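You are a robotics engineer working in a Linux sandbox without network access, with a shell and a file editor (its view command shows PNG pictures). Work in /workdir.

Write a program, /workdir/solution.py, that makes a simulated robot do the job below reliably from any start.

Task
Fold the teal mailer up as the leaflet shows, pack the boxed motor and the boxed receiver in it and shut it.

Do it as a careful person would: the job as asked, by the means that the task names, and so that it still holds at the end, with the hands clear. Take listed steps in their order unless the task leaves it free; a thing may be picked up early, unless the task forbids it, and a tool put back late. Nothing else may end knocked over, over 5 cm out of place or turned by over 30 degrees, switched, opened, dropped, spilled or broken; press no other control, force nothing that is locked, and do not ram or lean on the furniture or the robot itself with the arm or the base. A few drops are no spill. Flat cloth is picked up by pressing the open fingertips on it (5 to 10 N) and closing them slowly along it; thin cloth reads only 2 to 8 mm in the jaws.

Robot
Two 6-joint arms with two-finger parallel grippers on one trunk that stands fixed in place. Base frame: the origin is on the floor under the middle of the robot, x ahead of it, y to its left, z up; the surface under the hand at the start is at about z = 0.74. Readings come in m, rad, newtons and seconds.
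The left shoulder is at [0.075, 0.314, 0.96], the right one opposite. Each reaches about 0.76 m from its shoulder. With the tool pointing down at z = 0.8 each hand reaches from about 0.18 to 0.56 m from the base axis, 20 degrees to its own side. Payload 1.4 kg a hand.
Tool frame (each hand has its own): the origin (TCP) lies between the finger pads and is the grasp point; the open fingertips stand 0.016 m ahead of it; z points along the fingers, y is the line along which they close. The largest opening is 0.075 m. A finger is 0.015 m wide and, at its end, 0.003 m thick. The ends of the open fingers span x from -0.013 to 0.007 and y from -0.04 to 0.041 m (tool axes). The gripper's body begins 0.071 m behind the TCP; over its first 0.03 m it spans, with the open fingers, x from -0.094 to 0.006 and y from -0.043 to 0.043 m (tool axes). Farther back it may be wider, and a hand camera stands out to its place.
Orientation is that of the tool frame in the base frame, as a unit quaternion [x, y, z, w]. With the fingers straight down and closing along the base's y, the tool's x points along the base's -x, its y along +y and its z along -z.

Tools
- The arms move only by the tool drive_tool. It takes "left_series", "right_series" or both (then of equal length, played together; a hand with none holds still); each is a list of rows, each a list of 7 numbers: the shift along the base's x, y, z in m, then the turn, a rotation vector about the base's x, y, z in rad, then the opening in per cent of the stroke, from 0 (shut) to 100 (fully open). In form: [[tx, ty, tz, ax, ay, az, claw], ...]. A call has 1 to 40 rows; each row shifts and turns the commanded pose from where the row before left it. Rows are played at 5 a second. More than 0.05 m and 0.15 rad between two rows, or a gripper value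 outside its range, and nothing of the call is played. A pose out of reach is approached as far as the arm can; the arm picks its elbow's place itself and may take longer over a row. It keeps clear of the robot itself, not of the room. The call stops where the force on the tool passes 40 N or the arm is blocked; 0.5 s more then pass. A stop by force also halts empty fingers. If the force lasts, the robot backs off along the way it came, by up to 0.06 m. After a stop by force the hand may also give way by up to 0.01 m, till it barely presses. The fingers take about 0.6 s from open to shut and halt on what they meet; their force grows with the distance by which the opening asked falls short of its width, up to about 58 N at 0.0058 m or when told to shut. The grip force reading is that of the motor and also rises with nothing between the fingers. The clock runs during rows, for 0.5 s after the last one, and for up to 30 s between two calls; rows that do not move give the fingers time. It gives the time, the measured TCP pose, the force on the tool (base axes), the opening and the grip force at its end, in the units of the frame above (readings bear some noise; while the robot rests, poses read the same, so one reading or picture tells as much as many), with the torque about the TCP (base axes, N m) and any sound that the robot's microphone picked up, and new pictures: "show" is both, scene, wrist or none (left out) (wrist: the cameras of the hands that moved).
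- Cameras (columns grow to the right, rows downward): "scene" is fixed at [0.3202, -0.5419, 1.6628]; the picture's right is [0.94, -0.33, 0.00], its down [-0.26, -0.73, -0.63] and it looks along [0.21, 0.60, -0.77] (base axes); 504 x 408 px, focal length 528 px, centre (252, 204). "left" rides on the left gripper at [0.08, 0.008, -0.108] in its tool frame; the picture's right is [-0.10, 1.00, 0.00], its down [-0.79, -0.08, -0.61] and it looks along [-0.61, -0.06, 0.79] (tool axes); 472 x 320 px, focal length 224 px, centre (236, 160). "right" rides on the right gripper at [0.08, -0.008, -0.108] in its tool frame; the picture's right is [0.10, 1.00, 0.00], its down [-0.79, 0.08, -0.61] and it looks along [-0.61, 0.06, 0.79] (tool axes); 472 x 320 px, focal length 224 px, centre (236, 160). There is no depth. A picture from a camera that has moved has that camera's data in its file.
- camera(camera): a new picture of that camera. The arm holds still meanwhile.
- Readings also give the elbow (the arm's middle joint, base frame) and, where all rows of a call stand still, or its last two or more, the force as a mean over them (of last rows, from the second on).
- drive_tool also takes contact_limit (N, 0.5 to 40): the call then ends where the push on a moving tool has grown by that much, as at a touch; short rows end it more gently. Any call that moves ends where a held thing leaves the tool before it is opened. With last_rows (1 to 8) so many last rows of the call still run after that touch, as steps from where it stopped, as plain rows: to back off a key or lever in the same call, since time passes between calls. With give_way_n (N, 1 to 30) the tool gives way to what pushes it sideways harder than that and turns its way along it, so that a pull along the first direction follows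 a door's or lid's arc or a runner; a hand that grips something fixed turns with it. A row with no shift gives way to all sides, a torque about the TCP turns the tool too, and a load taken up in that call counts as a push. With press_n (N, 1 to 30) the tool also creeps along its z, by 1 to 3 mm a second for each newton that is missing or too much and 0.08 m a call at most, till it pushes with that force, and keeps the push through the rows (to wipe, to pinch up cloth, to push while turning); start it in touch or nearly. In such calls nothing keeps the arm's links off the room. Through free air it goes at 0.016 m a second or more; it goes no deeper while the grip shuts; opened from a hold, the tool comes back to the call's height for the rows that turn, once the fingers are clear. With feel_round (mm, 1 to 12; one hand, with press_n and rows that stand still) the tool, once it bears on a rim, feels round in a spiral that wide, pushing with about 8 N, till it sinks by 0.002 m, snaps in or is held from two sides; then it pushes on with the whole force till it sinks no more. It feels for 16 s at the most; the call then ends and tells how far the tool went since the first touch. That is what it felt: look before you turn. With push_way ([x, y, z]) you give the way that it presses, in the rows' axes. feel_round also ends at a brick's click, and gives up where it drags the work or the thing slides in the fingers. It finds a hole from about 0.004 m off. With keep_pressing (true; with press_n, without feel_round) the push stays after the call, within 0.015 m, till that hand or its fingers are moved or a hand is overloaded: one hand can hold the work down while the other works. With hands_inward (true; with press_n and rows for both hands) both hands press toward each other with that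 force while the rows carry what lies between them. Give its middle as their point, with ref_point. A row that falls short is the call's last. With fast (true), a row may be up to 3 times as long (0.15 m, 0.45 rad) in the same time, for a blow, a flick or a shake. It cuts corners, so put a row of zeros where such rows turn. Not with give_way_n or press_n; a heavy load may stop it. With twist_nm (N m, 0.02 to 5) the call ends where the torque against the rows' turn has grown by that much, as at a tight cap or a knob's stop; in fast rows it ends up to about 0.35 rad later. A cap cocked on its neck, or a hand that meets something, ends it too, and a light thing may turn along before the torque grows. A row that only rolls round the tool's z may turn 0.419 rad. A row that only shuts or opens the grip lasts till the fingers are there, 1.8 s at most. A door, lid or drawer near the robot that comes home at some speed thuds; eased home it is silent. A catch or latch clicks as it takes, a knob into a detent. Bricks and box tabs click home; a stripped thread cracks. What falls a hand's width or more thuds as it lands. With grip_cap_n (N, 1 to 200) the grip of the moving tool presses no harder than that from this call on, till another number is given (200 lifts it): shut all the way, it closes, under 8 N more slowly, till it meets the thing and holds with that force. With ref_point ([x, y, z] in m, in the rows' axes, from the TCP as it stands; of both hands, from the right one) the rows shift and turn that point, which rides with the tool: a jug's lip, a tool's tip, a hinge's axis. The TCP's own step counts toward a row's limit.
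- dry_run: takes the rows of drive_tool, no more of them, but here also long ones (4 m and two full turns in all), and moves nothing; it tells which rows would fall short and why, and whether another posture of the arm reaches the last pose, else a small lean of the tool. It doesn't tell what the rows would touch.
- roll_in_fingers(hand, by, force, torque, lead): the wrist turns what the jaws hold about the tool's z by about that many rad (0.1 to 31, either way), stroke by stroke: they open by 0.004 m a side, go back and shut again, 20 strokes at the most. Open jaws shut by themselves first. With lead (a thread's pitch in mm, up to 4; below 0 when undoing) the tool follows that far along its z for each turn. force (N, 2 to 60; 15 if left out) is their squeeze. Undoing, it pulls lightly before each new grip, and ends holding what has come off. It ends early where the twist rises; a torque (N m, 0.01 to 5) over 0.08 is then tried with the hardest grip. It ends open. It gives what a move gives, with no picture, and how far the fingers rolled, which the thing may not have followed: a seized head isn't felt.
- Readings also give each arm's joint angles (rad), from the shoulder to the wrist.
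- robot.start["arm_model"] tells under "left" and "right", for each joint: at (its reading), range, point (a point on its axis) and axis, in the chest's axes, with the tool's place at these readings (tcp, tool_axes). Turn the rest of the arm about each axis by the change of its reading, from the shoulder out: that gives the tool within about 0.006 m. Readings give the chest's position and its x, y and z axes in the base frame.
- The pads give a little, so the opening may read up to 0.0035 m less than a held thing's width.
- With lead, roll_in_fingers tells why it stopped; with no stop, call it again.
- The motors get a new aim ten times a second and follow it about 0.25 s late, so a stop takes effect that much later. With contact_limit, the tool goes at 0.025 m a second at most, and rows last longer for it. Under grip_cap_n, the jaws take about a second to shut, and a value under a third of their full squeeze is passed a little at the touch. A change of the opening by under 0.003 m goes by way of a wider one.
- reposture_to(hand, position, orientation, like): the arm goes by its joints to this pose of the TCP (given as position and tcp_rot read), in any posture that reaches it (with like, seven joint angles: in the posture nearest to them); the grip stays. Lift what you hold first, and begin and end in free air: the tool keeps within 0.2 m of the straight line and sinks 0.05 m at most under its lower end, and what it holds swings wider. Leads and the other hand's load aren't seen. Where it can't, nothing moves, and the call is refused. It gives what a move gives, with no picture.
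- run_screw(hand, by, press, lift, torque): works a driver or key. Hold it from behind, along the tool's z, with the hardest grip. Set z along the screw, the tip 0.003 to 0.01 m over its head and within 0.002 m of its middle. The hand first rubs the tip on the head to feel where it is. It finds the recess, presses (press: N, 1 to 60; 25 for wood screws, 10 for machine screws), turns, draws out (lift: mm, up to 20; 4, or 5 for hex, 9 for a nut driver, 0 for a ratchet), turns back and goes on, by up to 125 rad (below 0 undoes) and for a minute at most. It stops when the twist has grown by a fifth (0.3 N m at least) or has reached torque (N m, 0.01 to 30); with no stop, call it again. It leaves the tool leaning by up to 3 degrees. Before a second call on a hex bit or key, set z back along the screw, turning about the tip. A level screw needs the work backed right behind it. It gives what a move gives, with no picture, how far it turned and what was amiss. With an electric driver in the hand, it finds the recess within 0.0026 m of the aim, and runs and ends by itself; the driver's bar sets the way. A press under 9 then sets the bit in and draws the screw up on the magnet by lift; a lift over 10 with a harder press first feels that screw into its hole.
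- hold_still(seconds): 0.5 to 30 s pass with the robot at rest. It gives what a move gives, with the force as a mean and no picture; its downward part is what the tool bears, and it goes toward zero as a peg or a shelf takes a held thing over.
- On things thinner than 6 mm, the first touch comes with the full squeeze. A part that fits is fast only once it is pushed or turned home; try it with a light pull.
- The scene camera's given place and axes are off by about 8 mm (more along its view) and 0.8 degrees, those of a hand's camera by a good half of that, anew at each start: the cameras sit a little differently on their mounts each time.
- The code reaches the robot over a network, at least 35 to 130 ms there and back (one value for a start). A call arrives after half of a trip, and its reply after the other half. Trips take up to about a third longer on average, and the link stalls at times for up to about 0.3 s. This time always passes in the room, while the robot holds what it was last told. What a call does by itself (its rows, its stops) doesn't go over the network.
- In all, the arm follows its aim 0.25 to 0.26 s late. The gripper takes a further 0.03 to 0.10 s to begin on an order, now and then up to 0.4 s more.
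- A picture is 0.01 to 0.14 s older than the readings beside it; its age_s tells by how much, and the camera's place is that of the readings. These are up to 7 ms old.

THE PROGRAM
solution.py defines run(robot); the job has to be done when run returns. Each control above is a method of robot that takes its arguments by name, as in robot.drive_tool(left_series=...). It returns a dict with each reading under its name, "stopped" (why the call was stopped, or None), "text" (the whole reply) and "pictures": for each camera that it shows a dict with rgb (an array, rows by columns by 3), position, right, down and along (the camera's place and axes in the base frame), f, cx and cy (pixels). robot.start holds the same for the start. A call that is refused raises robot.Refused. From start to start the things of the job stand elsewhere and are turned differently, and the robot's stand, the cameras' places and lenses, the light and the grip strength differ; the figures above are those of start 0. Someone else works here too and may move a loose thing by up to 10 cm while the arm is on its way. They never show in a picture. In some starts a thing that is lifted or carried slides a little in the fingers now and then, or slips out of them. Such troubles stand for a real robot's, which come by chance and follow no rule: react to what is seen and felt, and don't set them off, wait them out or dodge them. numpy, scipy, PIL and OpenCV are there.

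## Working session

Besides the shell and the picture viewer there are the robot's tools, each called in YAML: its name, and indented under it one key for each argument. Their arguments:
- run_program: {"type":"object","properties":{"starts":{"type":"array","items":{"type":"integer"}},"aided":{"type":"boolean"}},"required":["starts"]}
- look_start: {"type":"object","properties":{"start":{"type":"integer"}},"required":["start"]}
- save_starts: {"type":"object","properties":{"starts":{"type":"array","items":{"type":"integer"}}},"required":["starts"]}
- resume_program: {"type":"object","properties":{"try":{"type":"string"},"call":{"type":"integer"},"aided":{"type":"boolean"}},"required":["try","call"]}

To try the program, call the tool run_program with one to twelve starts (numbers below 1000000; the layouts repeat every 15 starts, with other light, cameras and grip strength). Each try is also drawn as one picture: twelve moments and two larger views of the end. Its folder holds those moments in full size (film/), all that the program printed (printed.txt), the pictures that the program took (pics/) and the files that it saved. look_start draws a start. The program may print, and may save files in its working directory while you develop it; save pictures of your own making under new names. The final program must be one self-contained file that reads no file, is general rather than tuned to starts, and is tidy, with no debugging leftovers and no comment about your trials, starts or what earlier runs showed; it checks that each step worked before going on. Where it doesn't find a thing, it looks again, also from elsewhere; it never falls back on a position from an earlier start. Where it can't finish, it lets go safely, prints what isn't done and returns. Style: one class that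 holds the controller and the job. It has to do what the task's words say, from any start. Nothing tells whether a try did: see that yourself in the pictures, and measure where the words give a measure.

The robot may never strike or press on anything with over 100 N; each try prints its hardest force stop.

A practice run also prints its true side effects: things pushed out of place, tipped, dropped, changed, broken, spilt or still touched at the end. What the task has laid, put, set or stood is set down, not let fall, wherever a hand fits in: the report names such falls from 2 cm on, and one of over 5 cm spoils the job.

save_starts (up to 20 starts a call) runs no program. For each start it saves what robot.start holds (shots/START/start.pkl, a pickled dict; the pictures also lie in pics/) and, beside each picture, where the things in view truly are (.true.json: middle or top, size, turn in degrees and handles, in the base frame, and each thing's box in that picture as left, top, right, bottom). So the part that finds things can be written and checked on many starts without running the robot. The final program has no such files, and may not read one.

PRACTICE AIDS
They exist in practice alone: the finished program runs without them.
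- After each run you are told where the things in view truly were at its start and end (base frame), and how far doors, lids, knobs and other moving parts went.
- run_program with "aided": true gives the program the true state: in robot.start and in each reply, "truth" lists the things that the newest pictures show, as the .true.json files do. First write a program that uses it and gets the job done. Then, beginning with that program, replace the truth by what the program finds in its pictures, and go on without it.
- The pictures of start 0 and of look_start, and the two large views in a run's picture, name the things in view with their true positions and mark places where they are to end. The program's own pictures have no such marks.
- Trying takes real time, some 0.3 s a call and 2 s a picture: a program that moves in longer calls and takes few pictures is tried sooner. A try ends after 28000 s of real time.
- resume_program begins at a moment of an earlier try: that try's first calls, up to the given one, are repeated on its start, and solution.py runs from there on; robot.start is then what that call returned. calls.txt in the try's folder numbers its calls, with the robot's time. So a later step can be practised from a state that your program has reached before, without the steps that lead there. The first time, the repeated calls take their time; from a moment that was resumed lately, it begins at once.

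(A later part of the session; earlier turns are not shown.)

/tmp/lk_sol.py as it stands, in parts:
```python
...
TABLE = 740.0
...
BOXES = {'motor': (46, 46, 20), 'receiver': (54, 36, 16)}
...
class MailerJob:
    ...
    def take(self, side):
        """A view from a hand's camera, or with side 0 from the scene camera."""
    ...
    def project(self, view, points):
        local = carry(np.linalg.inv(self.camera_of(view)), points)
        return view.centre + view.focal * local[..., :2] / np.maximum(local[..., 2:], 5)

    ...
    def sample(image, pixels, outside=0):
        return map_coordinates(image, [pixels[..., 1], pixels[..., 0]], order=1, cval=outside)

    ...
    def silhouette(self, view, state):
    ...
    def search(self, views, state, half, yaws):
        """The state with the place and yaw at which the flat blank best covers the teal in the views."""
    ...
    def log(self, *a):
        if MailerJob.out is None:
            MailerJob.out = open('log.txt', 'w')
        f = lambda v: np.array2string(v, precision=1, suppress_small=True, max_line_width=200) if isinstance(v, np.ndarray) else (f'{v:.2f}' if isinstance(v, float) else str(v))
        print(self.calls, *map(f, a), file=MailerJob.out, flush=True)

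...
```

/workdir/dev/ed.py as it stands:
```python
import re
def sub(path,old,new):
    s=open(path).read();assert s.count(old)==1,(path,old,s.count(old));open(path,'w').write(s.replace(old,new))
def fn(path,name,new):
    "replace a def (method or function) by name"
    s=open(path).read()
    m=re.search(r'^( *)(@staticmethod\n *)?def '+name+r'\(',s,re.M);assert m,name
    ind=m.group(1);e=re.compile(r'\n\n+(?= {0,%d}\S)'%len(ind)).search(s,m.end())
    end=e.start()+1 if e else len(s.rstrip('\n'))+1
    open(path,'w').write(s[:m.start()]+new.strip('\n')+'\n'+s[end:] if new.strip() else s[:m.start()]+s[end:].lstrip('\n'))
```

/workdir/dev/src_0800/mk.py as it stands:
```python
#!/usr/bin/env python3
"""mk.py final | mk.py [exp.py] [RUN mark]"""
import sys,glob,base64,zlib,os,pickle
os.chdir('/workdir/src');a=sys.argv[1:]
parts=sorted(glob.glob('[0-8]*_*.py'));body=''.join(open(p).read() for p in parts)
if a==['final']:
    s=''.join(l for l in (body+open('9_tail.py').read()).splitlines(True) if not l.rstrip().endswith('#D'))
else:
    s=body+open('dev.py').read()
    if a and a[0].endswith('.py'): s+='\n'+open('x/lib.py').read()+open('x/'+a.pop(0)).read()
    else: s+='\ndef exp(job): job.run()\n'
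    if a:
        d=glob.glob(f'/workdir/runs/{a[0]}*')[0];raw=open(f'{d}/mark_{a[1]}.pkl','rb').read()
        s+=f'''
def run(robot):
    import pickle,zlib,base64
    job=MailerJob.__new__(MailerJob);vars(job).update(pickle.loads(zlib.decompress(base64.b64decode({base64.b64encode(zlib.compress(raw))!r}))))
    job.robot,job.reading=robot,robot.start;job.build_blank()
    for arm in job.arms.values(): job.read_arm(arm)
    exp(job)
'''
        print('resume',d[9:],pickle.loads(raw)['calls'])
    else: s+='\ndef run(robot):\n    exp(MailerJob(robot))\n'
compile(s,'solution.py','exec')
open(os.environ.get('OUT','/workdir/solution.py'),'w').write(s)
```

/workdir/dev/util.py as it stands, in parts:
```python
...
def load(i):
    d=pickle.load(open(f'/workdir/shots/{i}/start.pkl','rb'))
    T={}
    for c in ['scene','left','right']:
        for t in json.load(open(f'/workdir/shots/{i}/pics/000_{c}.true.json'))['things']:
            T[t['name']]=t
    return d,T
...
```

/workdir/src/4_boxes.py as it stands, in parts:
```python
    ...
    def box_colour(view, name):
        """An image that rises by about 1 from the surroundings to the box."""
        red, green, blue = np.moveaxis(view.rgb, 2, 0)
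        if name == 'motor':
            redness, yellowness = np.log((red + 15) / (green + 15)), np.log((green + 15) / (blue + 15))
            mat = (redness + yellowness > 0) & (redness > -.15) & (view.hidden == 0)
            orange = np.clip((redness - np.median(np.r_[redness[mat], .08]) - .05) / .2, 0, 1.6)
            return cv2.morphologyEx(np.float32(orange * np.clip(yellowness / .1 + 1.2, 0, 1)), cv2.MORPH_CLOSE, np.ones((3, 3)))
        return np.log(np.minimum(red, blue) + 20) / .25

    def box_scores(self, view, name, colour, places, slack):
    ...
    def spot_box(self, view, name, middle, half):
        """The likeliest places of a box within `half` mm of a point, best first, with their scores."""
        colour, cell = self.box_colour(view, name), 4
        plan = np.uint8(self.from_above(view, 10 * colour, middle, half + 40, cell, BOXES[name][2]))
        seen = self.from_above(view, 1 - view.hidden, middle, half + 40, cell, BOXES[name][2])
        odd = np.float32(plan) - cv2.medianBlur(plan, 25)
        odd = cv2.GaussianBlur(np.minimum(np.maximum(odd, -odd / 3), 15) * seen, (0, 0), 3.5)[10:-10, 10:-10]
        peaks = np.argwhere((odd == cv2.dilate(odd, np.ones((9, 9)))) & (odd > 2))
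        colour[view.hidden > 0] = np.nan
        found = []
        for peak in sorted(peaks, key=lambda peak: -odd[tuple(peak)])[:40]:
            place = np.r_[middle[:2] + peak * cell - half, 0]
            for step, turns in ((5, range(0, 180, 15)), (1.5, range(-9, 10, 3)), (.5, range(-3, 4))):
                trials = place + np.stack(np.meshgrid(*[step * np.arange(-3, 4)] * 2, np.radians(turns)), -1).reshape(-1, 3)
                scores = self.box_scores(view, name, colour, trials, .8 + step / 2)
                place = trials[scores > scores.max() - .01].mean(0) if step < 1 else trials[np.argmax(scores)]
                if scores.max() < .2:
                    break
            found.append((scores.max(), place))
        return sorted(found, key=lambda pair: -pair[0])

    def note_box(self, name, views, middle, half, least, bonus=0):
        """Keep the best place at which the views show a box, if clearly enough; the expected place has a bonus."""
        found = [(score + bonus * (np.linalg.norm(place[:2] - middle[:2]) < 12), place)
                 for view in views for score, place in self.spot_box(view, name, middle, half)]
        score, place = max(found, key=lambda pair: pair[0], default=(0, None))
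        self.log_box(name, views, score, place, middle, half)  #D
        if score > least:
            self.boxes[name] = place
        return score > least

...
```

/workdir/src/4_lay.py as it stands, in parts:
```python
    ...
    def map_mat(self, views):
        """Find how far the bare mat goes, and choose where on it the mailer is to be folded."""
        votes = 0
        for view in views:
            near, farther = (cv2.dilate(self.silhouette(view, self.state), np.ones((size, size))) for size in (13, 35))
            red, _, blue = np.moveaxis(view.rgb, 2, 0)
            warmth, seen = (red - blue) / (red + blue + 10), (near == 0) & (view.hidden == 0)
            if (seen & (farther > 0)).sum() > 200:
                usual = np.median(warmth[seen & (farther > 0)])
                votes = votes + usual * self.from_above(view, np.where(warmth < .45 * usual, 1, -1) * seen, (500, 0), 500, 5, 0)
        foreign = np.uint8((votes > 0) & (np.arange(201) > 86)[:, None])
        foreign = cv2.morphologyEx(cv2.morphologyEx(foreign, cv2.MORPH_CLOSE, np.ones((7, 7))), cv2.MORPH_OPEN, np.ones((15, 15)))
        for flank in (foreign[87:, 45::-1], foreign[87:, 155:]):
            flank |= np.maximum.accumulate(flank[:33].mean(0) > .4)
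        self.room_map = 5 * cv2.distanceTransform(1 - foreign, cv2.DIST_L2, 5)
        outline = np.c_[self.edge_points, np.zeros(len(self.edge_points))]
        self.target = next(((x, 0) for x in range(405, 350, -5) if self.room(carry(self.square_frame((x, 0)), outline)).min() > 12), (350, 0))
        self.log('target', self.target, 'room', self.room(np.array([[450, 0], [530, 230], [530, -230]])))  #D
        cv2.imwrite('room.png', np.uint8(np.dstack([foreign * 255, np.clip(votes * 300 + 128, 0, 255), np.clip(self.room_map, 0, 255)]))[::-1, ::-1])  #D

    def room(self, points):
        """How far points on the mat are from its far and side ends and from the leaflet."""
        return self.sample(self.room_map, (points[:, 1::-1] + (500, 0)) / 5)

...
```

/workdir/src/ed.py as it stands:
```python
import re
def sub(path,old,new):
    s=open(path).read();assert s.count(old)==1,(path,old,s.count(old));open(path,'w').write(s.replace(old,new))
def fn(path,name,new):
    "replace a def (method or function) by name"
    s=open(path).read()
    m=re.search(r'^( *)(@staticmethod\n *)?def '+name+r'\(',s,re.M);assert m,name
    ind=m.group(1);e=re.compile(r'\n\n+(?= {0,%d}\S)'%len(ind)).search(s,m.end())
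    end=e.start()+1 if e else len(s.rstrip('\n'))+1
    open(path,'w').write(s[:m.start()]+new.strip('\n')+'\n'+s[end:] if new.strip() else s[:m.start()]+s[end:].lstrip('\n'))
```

View /workdir/pics/a.png

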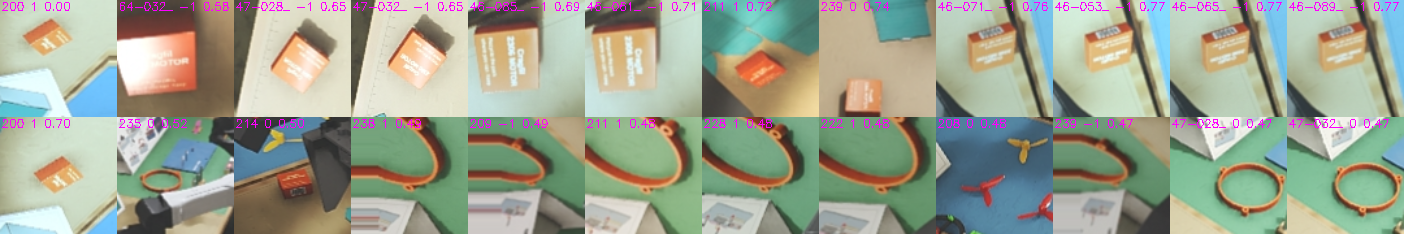

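```bash
cd /workdir/dev; ./bx2.py receiver; cat > /tmp/t/fb.py <<'E'
import sys;sys.path.insert(0,'/workdir/dev')
from bx import *
import json
out=[]
for f in sorted(glob.glob('/workdir/shots/2??')):
    st=pickle.load(open(f+'/start.pkl','rb'))
    class Rb:
        start=st
        def camera(s,camera): return st
    job=MJ(Rb());t=[t for t in json.load(open(f+'/pics/000_scene.true.json'))['things'] if t['name']=='teal mailer']
    if not t: continue
    t=t[0];r=[]
    for s in (0,1,-1):
        v=job.take(s);state=np.r_[np.array(t['centre'][:2])*1e3,np.radians(t['yaw']),job.state[3:]]
        v.doubt=v.doubt*10;state=job.search([v],state,60,range(-9,10,3))
        fit=job.fit([v],state,np.diag(np.r_[100,100,.01,[1e-6]*(len(P)-1)]),(16,12,8,5,3,2,1.2,.8))
        m=cv2.erode(job.silhouette(v,fit.state),np.ones((5,5)))*(1-v.hidden)>0;o=(cv2.dilate(job.silhouette(v,fit.state),np.ones((5,5)))+v.hidden)==0
        if fit.sought.sum()>60: out.append((round(fit.share,2),f[-3:],s,int(fit.sought.sum()),round(float(v.teal[m].mean()),2),round(float(v.teal[o].mean()),2),v))
out.sort(key=lambda r:r[0]);print(*[r[:6] for r in out[:6]],sep='\n');a=out[:3]
out.sort(key=lambda r:-r[5]);print(*[r[:6] for r in out[:4]],sep='\n');a+=out[:2]
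out.sort(key=lambda r:r[4]);print(*[r[:6] for r in out[:4]],sep='\n');a+=out[:1]
cv2.imwrite('/workdir/pics/b.png',np.hstack([np.vstack([cv2.resize(np.uint8(x),(236,160)) for x in (r[6].rgb[...,::-1],np.dstack([r[6].teal*255]*3))]) for r in a]))
a,b=cv2.imread('/workdir/pics/a.png'),cv2.imread('/workdir/pics/b.png');cv2.imwrite('/workdir/pics/a.png',np.vstack([a,b[:,:a.shape[1]]]))
E
python3 /tmp/t/fb.py | sed 's/np.float64//'
```

```text
54 true pct [0.28 0.44 0.74 0.85 0.96] false pct [0.53 0.63 0.7  0.86] yaw err [1.9 4.3 4.9]
((0.8), '232', 0, 200, 0.96, 0.06)
((0.87), '205', 0, 257, 0.94, 0.08)
((0.94), '218', 0, 201, 0.99, 0.12)
((0.94), '219', 1, 154, 1.0, 0.06)
((0.94), '225', 0, 307, 0.99, 0.08)
((0.94), '235', 0, 140, 1.0, 0.05)
((0.97), '217', -1, 105, 1.0, 0.35)
((1.0), '226', -1, 147, 1.0, 0.35)
((0.98), '232', -1, 171, 1.0, 0.32)
((0.98), '236', -1, 144, 1.0, 0.3)
((0.87), '205', 0, 257, 0.94, 0.08)
((0.99), '210', -1, 214, 0.96, 0.16)
((0.8), '232', 0, 200, 0.96, 0.06)
((0.99), '211', -1, 286, 0.99, 0.2)
```

View /workdir/pics/a.png

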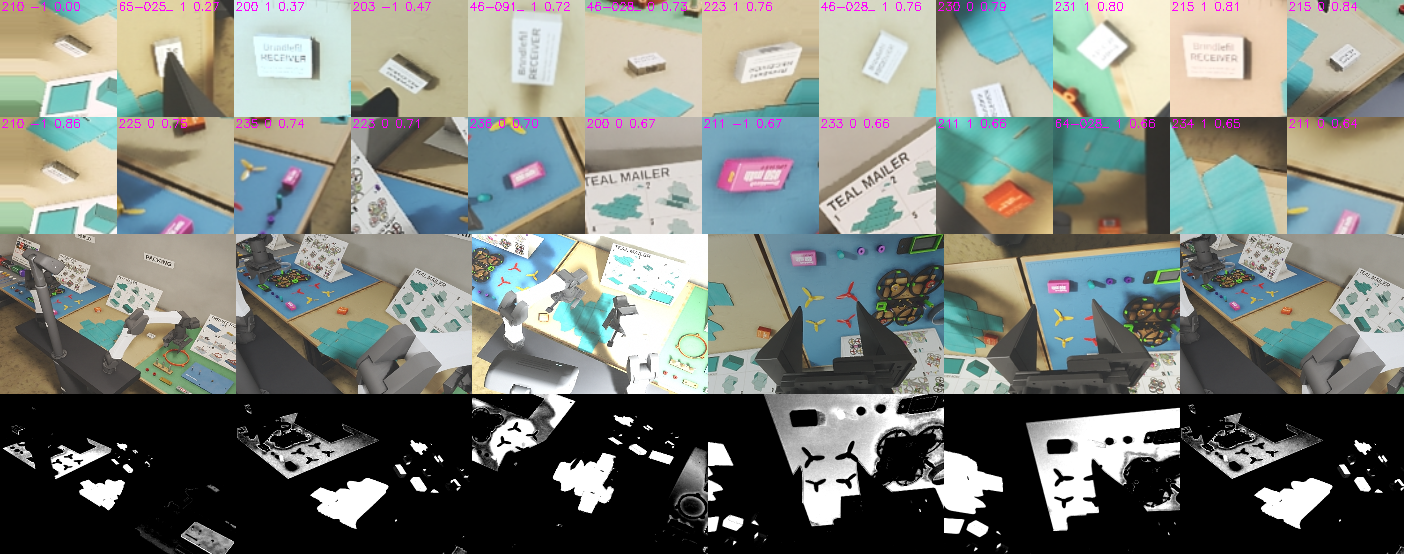

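```bash
cd /workdir/src; python3 - <<'E'
from ed import *
sub('4_boxes.py','''        return np.log(np.minimum(red, blue) + 20) / .25
''','''        white = np.minimum(np.minimum(red, green), blue)
        return (np.log(white + 20) - .4 * np.log(275 - white)) / .33
''')
sub('4_boxes.py','''        found = [(score + bonus * (np.linalg.norm(place[:2] - middle[:2]) < 12), place)
''','''        found = [(score + bonus * (np.linalg.norm(place[:2] - middle[:2]) < 12) - .15 * (self.room(place[None])[0] < 15), place)
''')
sub('4_boxes.py','''            found.append((scores.max(), place))
''','''            teal = self.sample(view.teal, self.project(view, np.r_[place[:2], TABLE + BOXES[name][2]] + 8 * np.r_[[X, Y, -X, -Y]]))
            found.append((scores.max() - .15 * teal.min(), place))
''')
sub('4_lay.py','''        for flank in (foreign[87:, 45::-1], foreign[87:, 155:]):
            flank |= np.maximum.accumulate(flank[:33].mean(0) > .4)
''','''        for flank in (foreign[:, 45::-1], foreign[:, 155:]):
            flank |= np.maximum.accumulate(flank[87:120].mean(0) > .4)
''')
E
cd ../dev; ./bx2.py motor; ./bx2.py receiver
```

```text
82 true pct [0.62 0.69 0.76 0.84 0.97] false pct [0.35 0.46 0.48 0.7 ] yaw err [1.  3.5 5.4]
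54 true pct [0.31 0.74 0.88 0.97 1.  ] false pct [0.53 0.62 0.68 1.  ] yaw err [1.5 4.3 7.4]
```

View /workdir/pics/a.png

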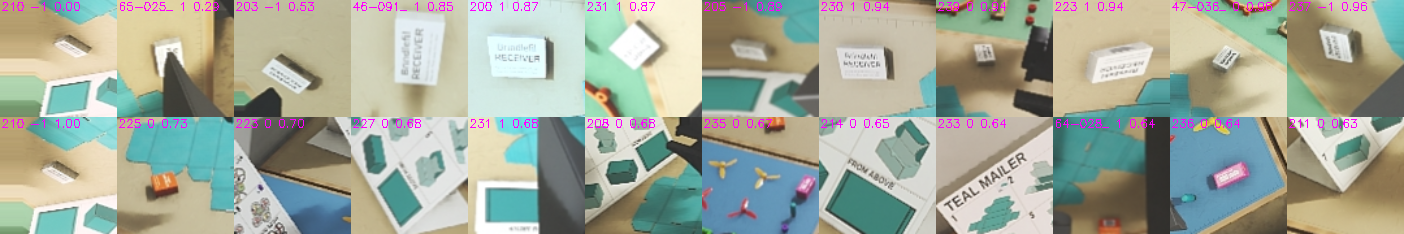

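```bash
cd /workdir/src; ./mk.py; wc -l /workdir/solution.py; ls; mkdir -p /tmp/t
```

```text
2188 /workdir/solution.py
0_head.py
1_arm.py
2_see.py
3_cal.py
4_boxes.py
4_lay.py
5_tools.py
6_walls.py
7_sides.py
8_lid.py
8_run.py
9_tail.py
dev.py
ed.py
mk.py
x
```

run_program:
  starts: [46,47,48,49,53,56,58,65,70,74,66,72]
  aided: true

```text
start 46: the simulator could not run this start; take another

start 47: the simulator could not run this start; take another

start 48: the simulator could not run this start; take another

start 49: the simulator could not run this start; take another

start 53: the simulator could not run this start; take another

start 56: the simulator could not run this start; take another

start 58: the simulator could not run this start; take another

start 65: the simulator could not run this start; take another

start 70: the simulator could not run this start; take another

start 74: the simulator could not run this start; take another

start 66: the simulator could not run this start; take another

start 72: the simulator could not run this start; take another
```

```bash
cd /workdir; python3 -c "import ast;ast.parse(open('solution.py').read());print('ok')"; python3 -c "import solution; print('import ok')"; ls; ls -t | head; df -h . /tmp; free -g; uptime; ls -dt */ | head -3
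```

```text
ok
import ok
dev
pics
runs
shots
solution.py
src
start0
runs
solution.py
pics
dev
shots
src
start0
Filesystem      Size  Used Avail Use% Mounted on
/dev/vda        252G  3.6G   78G   5% /
/dev/vda        252G  3.6G   78G   5% /
               total        used        free      shared  buff/cache   available
Mem:               3           0           2           0           0           3
Swap:              0           0           0
 13:09:11 up 36 min,  0 users,  load average: 0.28, 0.32, 0.34
runs/
pics/
dev/
```

```bash
cd /workdir/runs; ls -lt | head -20; du -sh .
```

```text
total 660
drwxr-xr-x 4 agent agent 4096 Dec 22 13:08 112_start70
drwxr-xr-x 4 agent agent 4096 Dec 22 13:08 112_start53
drwxr-xr-x 4 agent agent 4096 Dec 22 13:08 112_start74
drwxr-xr-x 4 agent agent 4096 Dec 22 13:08 112_start56
drwxr-xr-x 4 agent agent 4096 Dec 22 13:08 112_start72
drwxr-xr-x 4 agent agent 4096 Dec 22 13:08 112_start46
drwxr-xr-x 4 agent agent 4096 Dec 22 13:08 112_start65
drwxr-xr-x 4 agent agent 4096 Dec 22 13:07 112_start47
drwxr-xr-x 4 agent agent 4096 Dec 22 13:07 112_start66
drwxr-xr-x 4 agent agent 4096 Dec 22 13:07 112_start49
drwxr-xr-x 4 agent agent 4096 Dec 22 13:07 112_start48
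drwxr-xr-x 4 agent agent 4096 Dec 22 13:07 112_start58
drwxr-xr-x 4 agent agent 4096 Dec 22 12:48 109_start46
drwxr-xr-x 4 agent agent 4096 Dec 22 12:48 109_start47
drwxr-xr-x 4 agent agent 4096 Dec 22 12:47 109_start65
drwxr-xr-x 4 agent agent 4096 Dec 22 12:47 109_start61
drwxr-xr-x 4 agent agent 4096 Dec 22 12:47 109_start49
drwxr-xr-x 4 agent agent 4096 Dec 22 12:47 109_start64
drwxr-xr-x 2 agent agent 4096 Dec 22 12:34 108_start58
2.0G	.
```

run_program:
  starts: [48]
  aided: true

```text
start 48: the program ran to its end; ended at 1019 s after 519 calls; force stops 0; side effects: none; picture: runs/113_start48/film.png
truly, at the start (base frame, m): teal mailer middle [0.452, -0.034, 0.741], turned -96.0 degrees; boxed motor middle [0.39, 0.242, 0.75], turned 45.0 degrees; teal mailer inside top [0.456, -0.034, 0.743], turned -96.0 degrees; boxed receiver middle [0.404, -0.3, 0.748], turned 23.0 degrees; red thumb nut middle [0.366, -0.555, 0.747], turned -90.0 degrees; red thumb nut middle [0.366, -0.503, 0.747], turned -90.0 degrees; guard post middle [0.44, -0.515, 0.784], turned -90.0 degrees; guard post middle [0.44, -0.56, 0.784], turned -90.0 degrees; guard post middle [0.44, -0.605, 0.784], turned -90.0 degrees; brass spacer block middle [0.366, -0.635, 0.746], turned -87.0 degrees; stubby aerial middle [0.368, 0.51, 0.761], turned -90.0 degrees; pink drone battery middle [0.37, 0.42, 0.753], turned -93.0 degrees; purple thumb nut middle [0.368, 0.563, 0.748], turned -90.0 degrees; load cell middle [0.366, -0.796, 0.753], turned -90.0 degrees; guard ring middle [0.584, -0.567, 0.748], turned 0.0 degrees; yellow push-on propeller middle [0.498, 0.408, 0.748], turned -39.0 degrees
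truly, at the end (base frame, m): teal mailer right wall top middle [0.419, -0.078, 0.799], turned to 88.3 degrees (shut 90.0, open 0.0); teal mailer left wall top middle [0.41, 0.082, 0.799], turned to 88.6 degrees (shut 90.0, open 0.0); teal mailer right lid wing middle [0.416, -0.069, 0.789], turned to 91.7 degrees (shut 90.0, open 0.0); teal mailer left lid wing middle [0.407, 0.074, 0.789], turned to 88.6 degrees (shut 90.0, open 0.0); teal mailer right outer wall middle [0.419, -0.081, 0.77], turned to 89.5 degrees (shut 90.0, open 0.0); teal mailer left outer wall middle [0.409, 0.086, 0.77], turned to 89.5 degrees (shut 90.0, open 0.0); teal mailer lid middle [0.416, 0.002, 0.809], turned to 75.4 degrees (shut 90.0, open 0.0); teal mailer back wall middle [0.458, 0.005, 0.77], turned to 91.0 degrees (shut 90.0, open 0.0); teal mailer tuck flap middle [0.374, 0.0, 0.794], turned to 102.2 degrees (shut 90.0, open 0.0); teal mailer front wall middle [0.37, 0.0, 0.77], turned to 91.3 degrees (shut 90.0, open 0.0); leaflet middle [0.787, -0.122, 0.873], turned -95.0 degrees; pink drone battery middle [0.37, 0.42, 0.753], turned -93.0 degrees; guard post middle [0.44, -0.515, 0.784], turned -90.0 degrees; stubby aerial middle [0.368, 0.51, 0.761], turned -90.0 degrees; red thumb nut middle [0.366, -0.503, 0.747], turned -90.0 degrees; guard post middle [0.44, -0.56, 0.784], turned -90.0 degrees
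truly, parts that move: teal mailer right front ear turns from 90 (shut) to 0 (open) degrees: -0 at the start, -10.2 to 162.5 on the way, 89.3 at the end; teal mailer right inner wall turns from 90 (shut) to 0 (open) degrees: -0 at the start, -0 to 111.9 on the way, 90.9 at the end; teal mailer right wall top turns from 90 (shut) to 0 (open) degrees: -0 at the start, -0 to 92.2 on the way, 88.3 at the end; teal mailer right outer wall turns from 90 (shut) to 0 (open) degrees: -0 at the start, -0.1 to 90.5 on the way, 89.5 at the end; teal mailer left front ear turns from 90 (shut) to 0 (open) degrees: -0 at the start, -10.2 to 155.3 on the way, 89.3 at the end; teal mailer left inner wall turns from 90 (shut) to 0 (open) degrees: -0 at the start, -0 to 111.7 on the way, 90.7 at the end; teal mailer left wall top turns from 90 (shut) to 0 (open) degrees: -0 at the start, -0 to 91.2 on the way, 88.6 at the end; teal mailer front wall turns from 90 (shut) to 0 (open) degrees: 0 at the start, -0.2 to 139.7 on the way, 91.3 at the end
shut the lid: a hand is held up
```

```bash
cd /workdir/runs; ls -la 112_start48 112_start70; tail -3 112_start48/calls.txt 2>/dev/null; wc -l 112_start*/printed.txt 2>/dev/null; echo; grep -nE "TROUBLE|TRY|FAILED|stroked|BOX|END|MARK|mark" 113_start48/printed.txt | cut -c1-220
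```

```text
112_start48:
total 15752
drwxr-xr-x   4 agent agent    4096 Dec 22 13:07 .
drwxr-xr-x 168 agent agent    4096 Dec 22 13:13 ..
drwxr-xr-x   2 agent agent   12288 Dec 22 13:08 .link
-rw-r--r--   1 agent agent 2060796 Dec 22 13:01 box_028_motor.pkl
-rw-r--r--   1 agent agent 2060802 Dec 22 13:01 box_028_receiver.pkl
-rw-r--r--   1 agent agent    3682 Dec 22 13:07 log.txt
-rw-r--r--   1 agent agent  608376 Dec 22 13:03 look_103.pkl
-rw-r--r--   1 agent agent  608376 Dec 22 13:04 look_110.pkl
-rw-r--r--   1 agent agent  608376 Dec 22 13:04 look_115.pkl
-rw-r--r--   1 agent agent  608376 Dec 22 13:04 look_122.pkl
-rw-r--r--   1 agent agent  608373 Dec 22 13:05 look_132.pkl
-rw-r--r--   1 agent agent 1213179 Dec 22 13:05 look_146.pkl
-rw-r--r--   1 agent agent 1213177 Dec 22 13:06 look_161.pkl
-rw-r--r--   1 agent agent 1213209 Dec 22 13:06 look_172.pkl
-rw-r--r--   1 agent agent  608374 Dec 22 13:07 look_183.pkl
-rw-r--r--   1 agent agent  608376 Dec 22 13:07 look_190.pkl
-rw-r--r--   1 agent agent 1213175 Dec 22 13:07 look_196.pkl
-rw-r--r--   1 agent agent  191057 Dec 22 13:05 mark_back.pkl
-rw-r--r--   1 agent agent  183510 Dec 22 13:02 mark_cleared.pkl
-rw-r--r--   1 agent agent  189724 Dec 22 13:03 mark_s1.pkl
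-rw-r--r--   1 agent agent  192839 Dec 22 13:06 mark_s2.pkl
drwxr-xr-x   2 agent agent    4096 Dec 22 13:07 pics
-rw-r--r--   1 agent agent       0 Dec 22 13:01 printed.txt
-rw-r--r--   1 agent agent   20696 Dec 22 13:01 room.png
-rw-r--r--   1 agent agent  120702 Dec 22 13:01 solution.py
-rw-r--r--   1 agent agent  119342 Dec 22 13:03 v103_r.jpg
-rw-r--r--   1 agent agent  124813 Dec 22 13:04 v110_r.jpg
-rw-r--r--   1 agent agent  117806 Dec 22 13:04 v115_r.jpg
-rw-r--r--   1 agent agent  130506 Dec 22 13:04 v122_r.jpg
-rw-r--r--   1 agent agent  124079 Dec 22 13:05 v132_r.jpg
-rw-r--r--   1 agent agent  127051 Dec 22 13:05 v146_l.jpg
-rw-r--r--   1 agent agent  137794 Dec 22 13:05 v146_r.jpg
-rw-r--r--   1 agent agent  120424 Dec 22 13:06 v161_l.jpg
-rw-r--r--   1 agent agent  122469 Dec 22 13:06 v161_r.jpg
-rw-r--r--   1 agent agent  124245 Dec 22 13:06 v172_l.jpg
-rw-r--r--   1 agent agent  122203 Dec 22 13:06 v172_r.jpg
-rw-r--r--   1 agent agent  119574 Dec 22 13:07 v183_r.jpg
-rw-r--r--   1 agent agent  122966 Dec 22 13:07 v190_r.jpg
-rw-r--r--   1 agent agent  137758 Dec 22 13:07 v196_l.jpg
-rw-r--r--   1 agent agent  135555 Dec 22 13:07 v196_r.jpg

112_start70:
total 15024
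drwxr-xr-x   4 agent agent    4096 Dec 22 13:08 .
drwxr-xr-x 168 agent agent    4096 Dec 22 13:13 ..
drwxr-xr-x   2 agent agent   12288 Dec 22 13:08 .link
-rw-r--r--   1 agent agent 2071072 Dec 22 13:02 box_027_receiver.pkl
-rw-r--r--   1 agent agent 2033206 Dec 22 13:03 box_031_receiver.pkl
-rw-r--r--   1 agent agent    3475 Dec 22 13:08 log.txt
-rw-r--r--   1 agent agent  608376 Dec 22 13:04 look_099.pkl
-rw-r--r--   1 agent agent  608376 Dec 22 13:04 look_106.pkl
-rw-r--r--   1 agent agent  608373 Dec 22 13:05 look_116.pkl
-rw-r--r--   1 agent agent 1213179 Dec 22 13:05 look_130.pkl
-rw-r--r--   1 agent agent 1213177 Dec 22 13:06 look_145.pkl
-rw-r--r--   1 agent agent 1213178 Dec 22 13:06 look_156.pkl
-rw-r--r--   1 agent agent  608374 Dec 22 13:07 look_167.pkl
-rw-r--r--   1 agent agent  608376 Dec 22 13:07 look_174.pkl
-rw-r--r--   1 agent agent 1213175 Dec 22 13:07 look_180.pkl
-rw-r--r--   1 agent agent  608377 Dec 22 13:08 look_191.pkl
-rw-r--r--   1 agent agent  190488 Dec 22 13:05 mark_back.pkl
-rw-r--r--   1 agent agent  182096 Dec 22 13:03 mark_cleared.pkl
-rw-r--r--   1 agent agent  189155 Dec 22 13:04 mark_s1.pkl
-rw-r--r--   1 agent agent  192270 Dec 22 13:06 mark_s2.pkl
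drwxr-xr-x   2 agent agent    4096 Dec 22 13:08 pics
-rw-r--r--   1 agent agent       0 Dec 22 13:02 printed.txt
-rw-r--r--   1 agent agent   22396 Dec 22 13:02 room.png
-rw-r--r--   1 agent agent  120702 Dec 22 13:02 solution.py
-rw-r--r--   1 agent agent  115581 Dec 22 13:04 v099_r.jpg
-rw-r--r--   1 agent agent  126501 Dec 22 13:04 v106_r.jpg
-rw-r--r--   1 agent agent  122251 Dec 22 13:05 v116_r.jpg
-rw-r--r--   1 agent agent  125577 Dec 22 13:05 v130_l.jpg
-rw-r--r--   1 agent agent  140392 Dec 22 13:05 v130_r.jpg
-rw-r--r--   1 agent agent  127112 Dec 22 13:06 v145_l.jpg
-rw-r--r--   1 agent agent  128404 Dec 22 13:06 v145_r.jpg
-rw-r--r--   1 agent agent  123296 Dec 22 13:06 v156_l.jpg
-rw-r--r--   1 agent agent  126690 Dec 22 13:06 v156_r.jpg
-rw-r--r--   1 agent agent  116827 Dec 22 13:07 v167_r.jpg
-rw-r--r--   1 agent agent  122931 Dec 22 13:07 v174_r.jpg
-rw-r--r--   1 agent agent  136327 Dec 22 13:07 v180_l.jpg
-rw-r--r--   1 agent agent  136271 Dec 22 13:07 v180_r.jpg
-rw-r--r--   1 agent agent  127374 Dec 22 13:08 v191_l.jpg
0 112_start46/printed.txt
0 112_start47/printed.txt
0 112_start48/printed.txt
0 112_start49/printed.txt
0 112_start53/printed.txt
0 112_start56/printed.txt
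0 112_start58/printed.txt
0 112_start65/printed.txt
0 112_start66/printed.txt
0 112_start70/printed.txt
0 112_start72/printed.txt
0 112_start74/printed.txt
0 total
```

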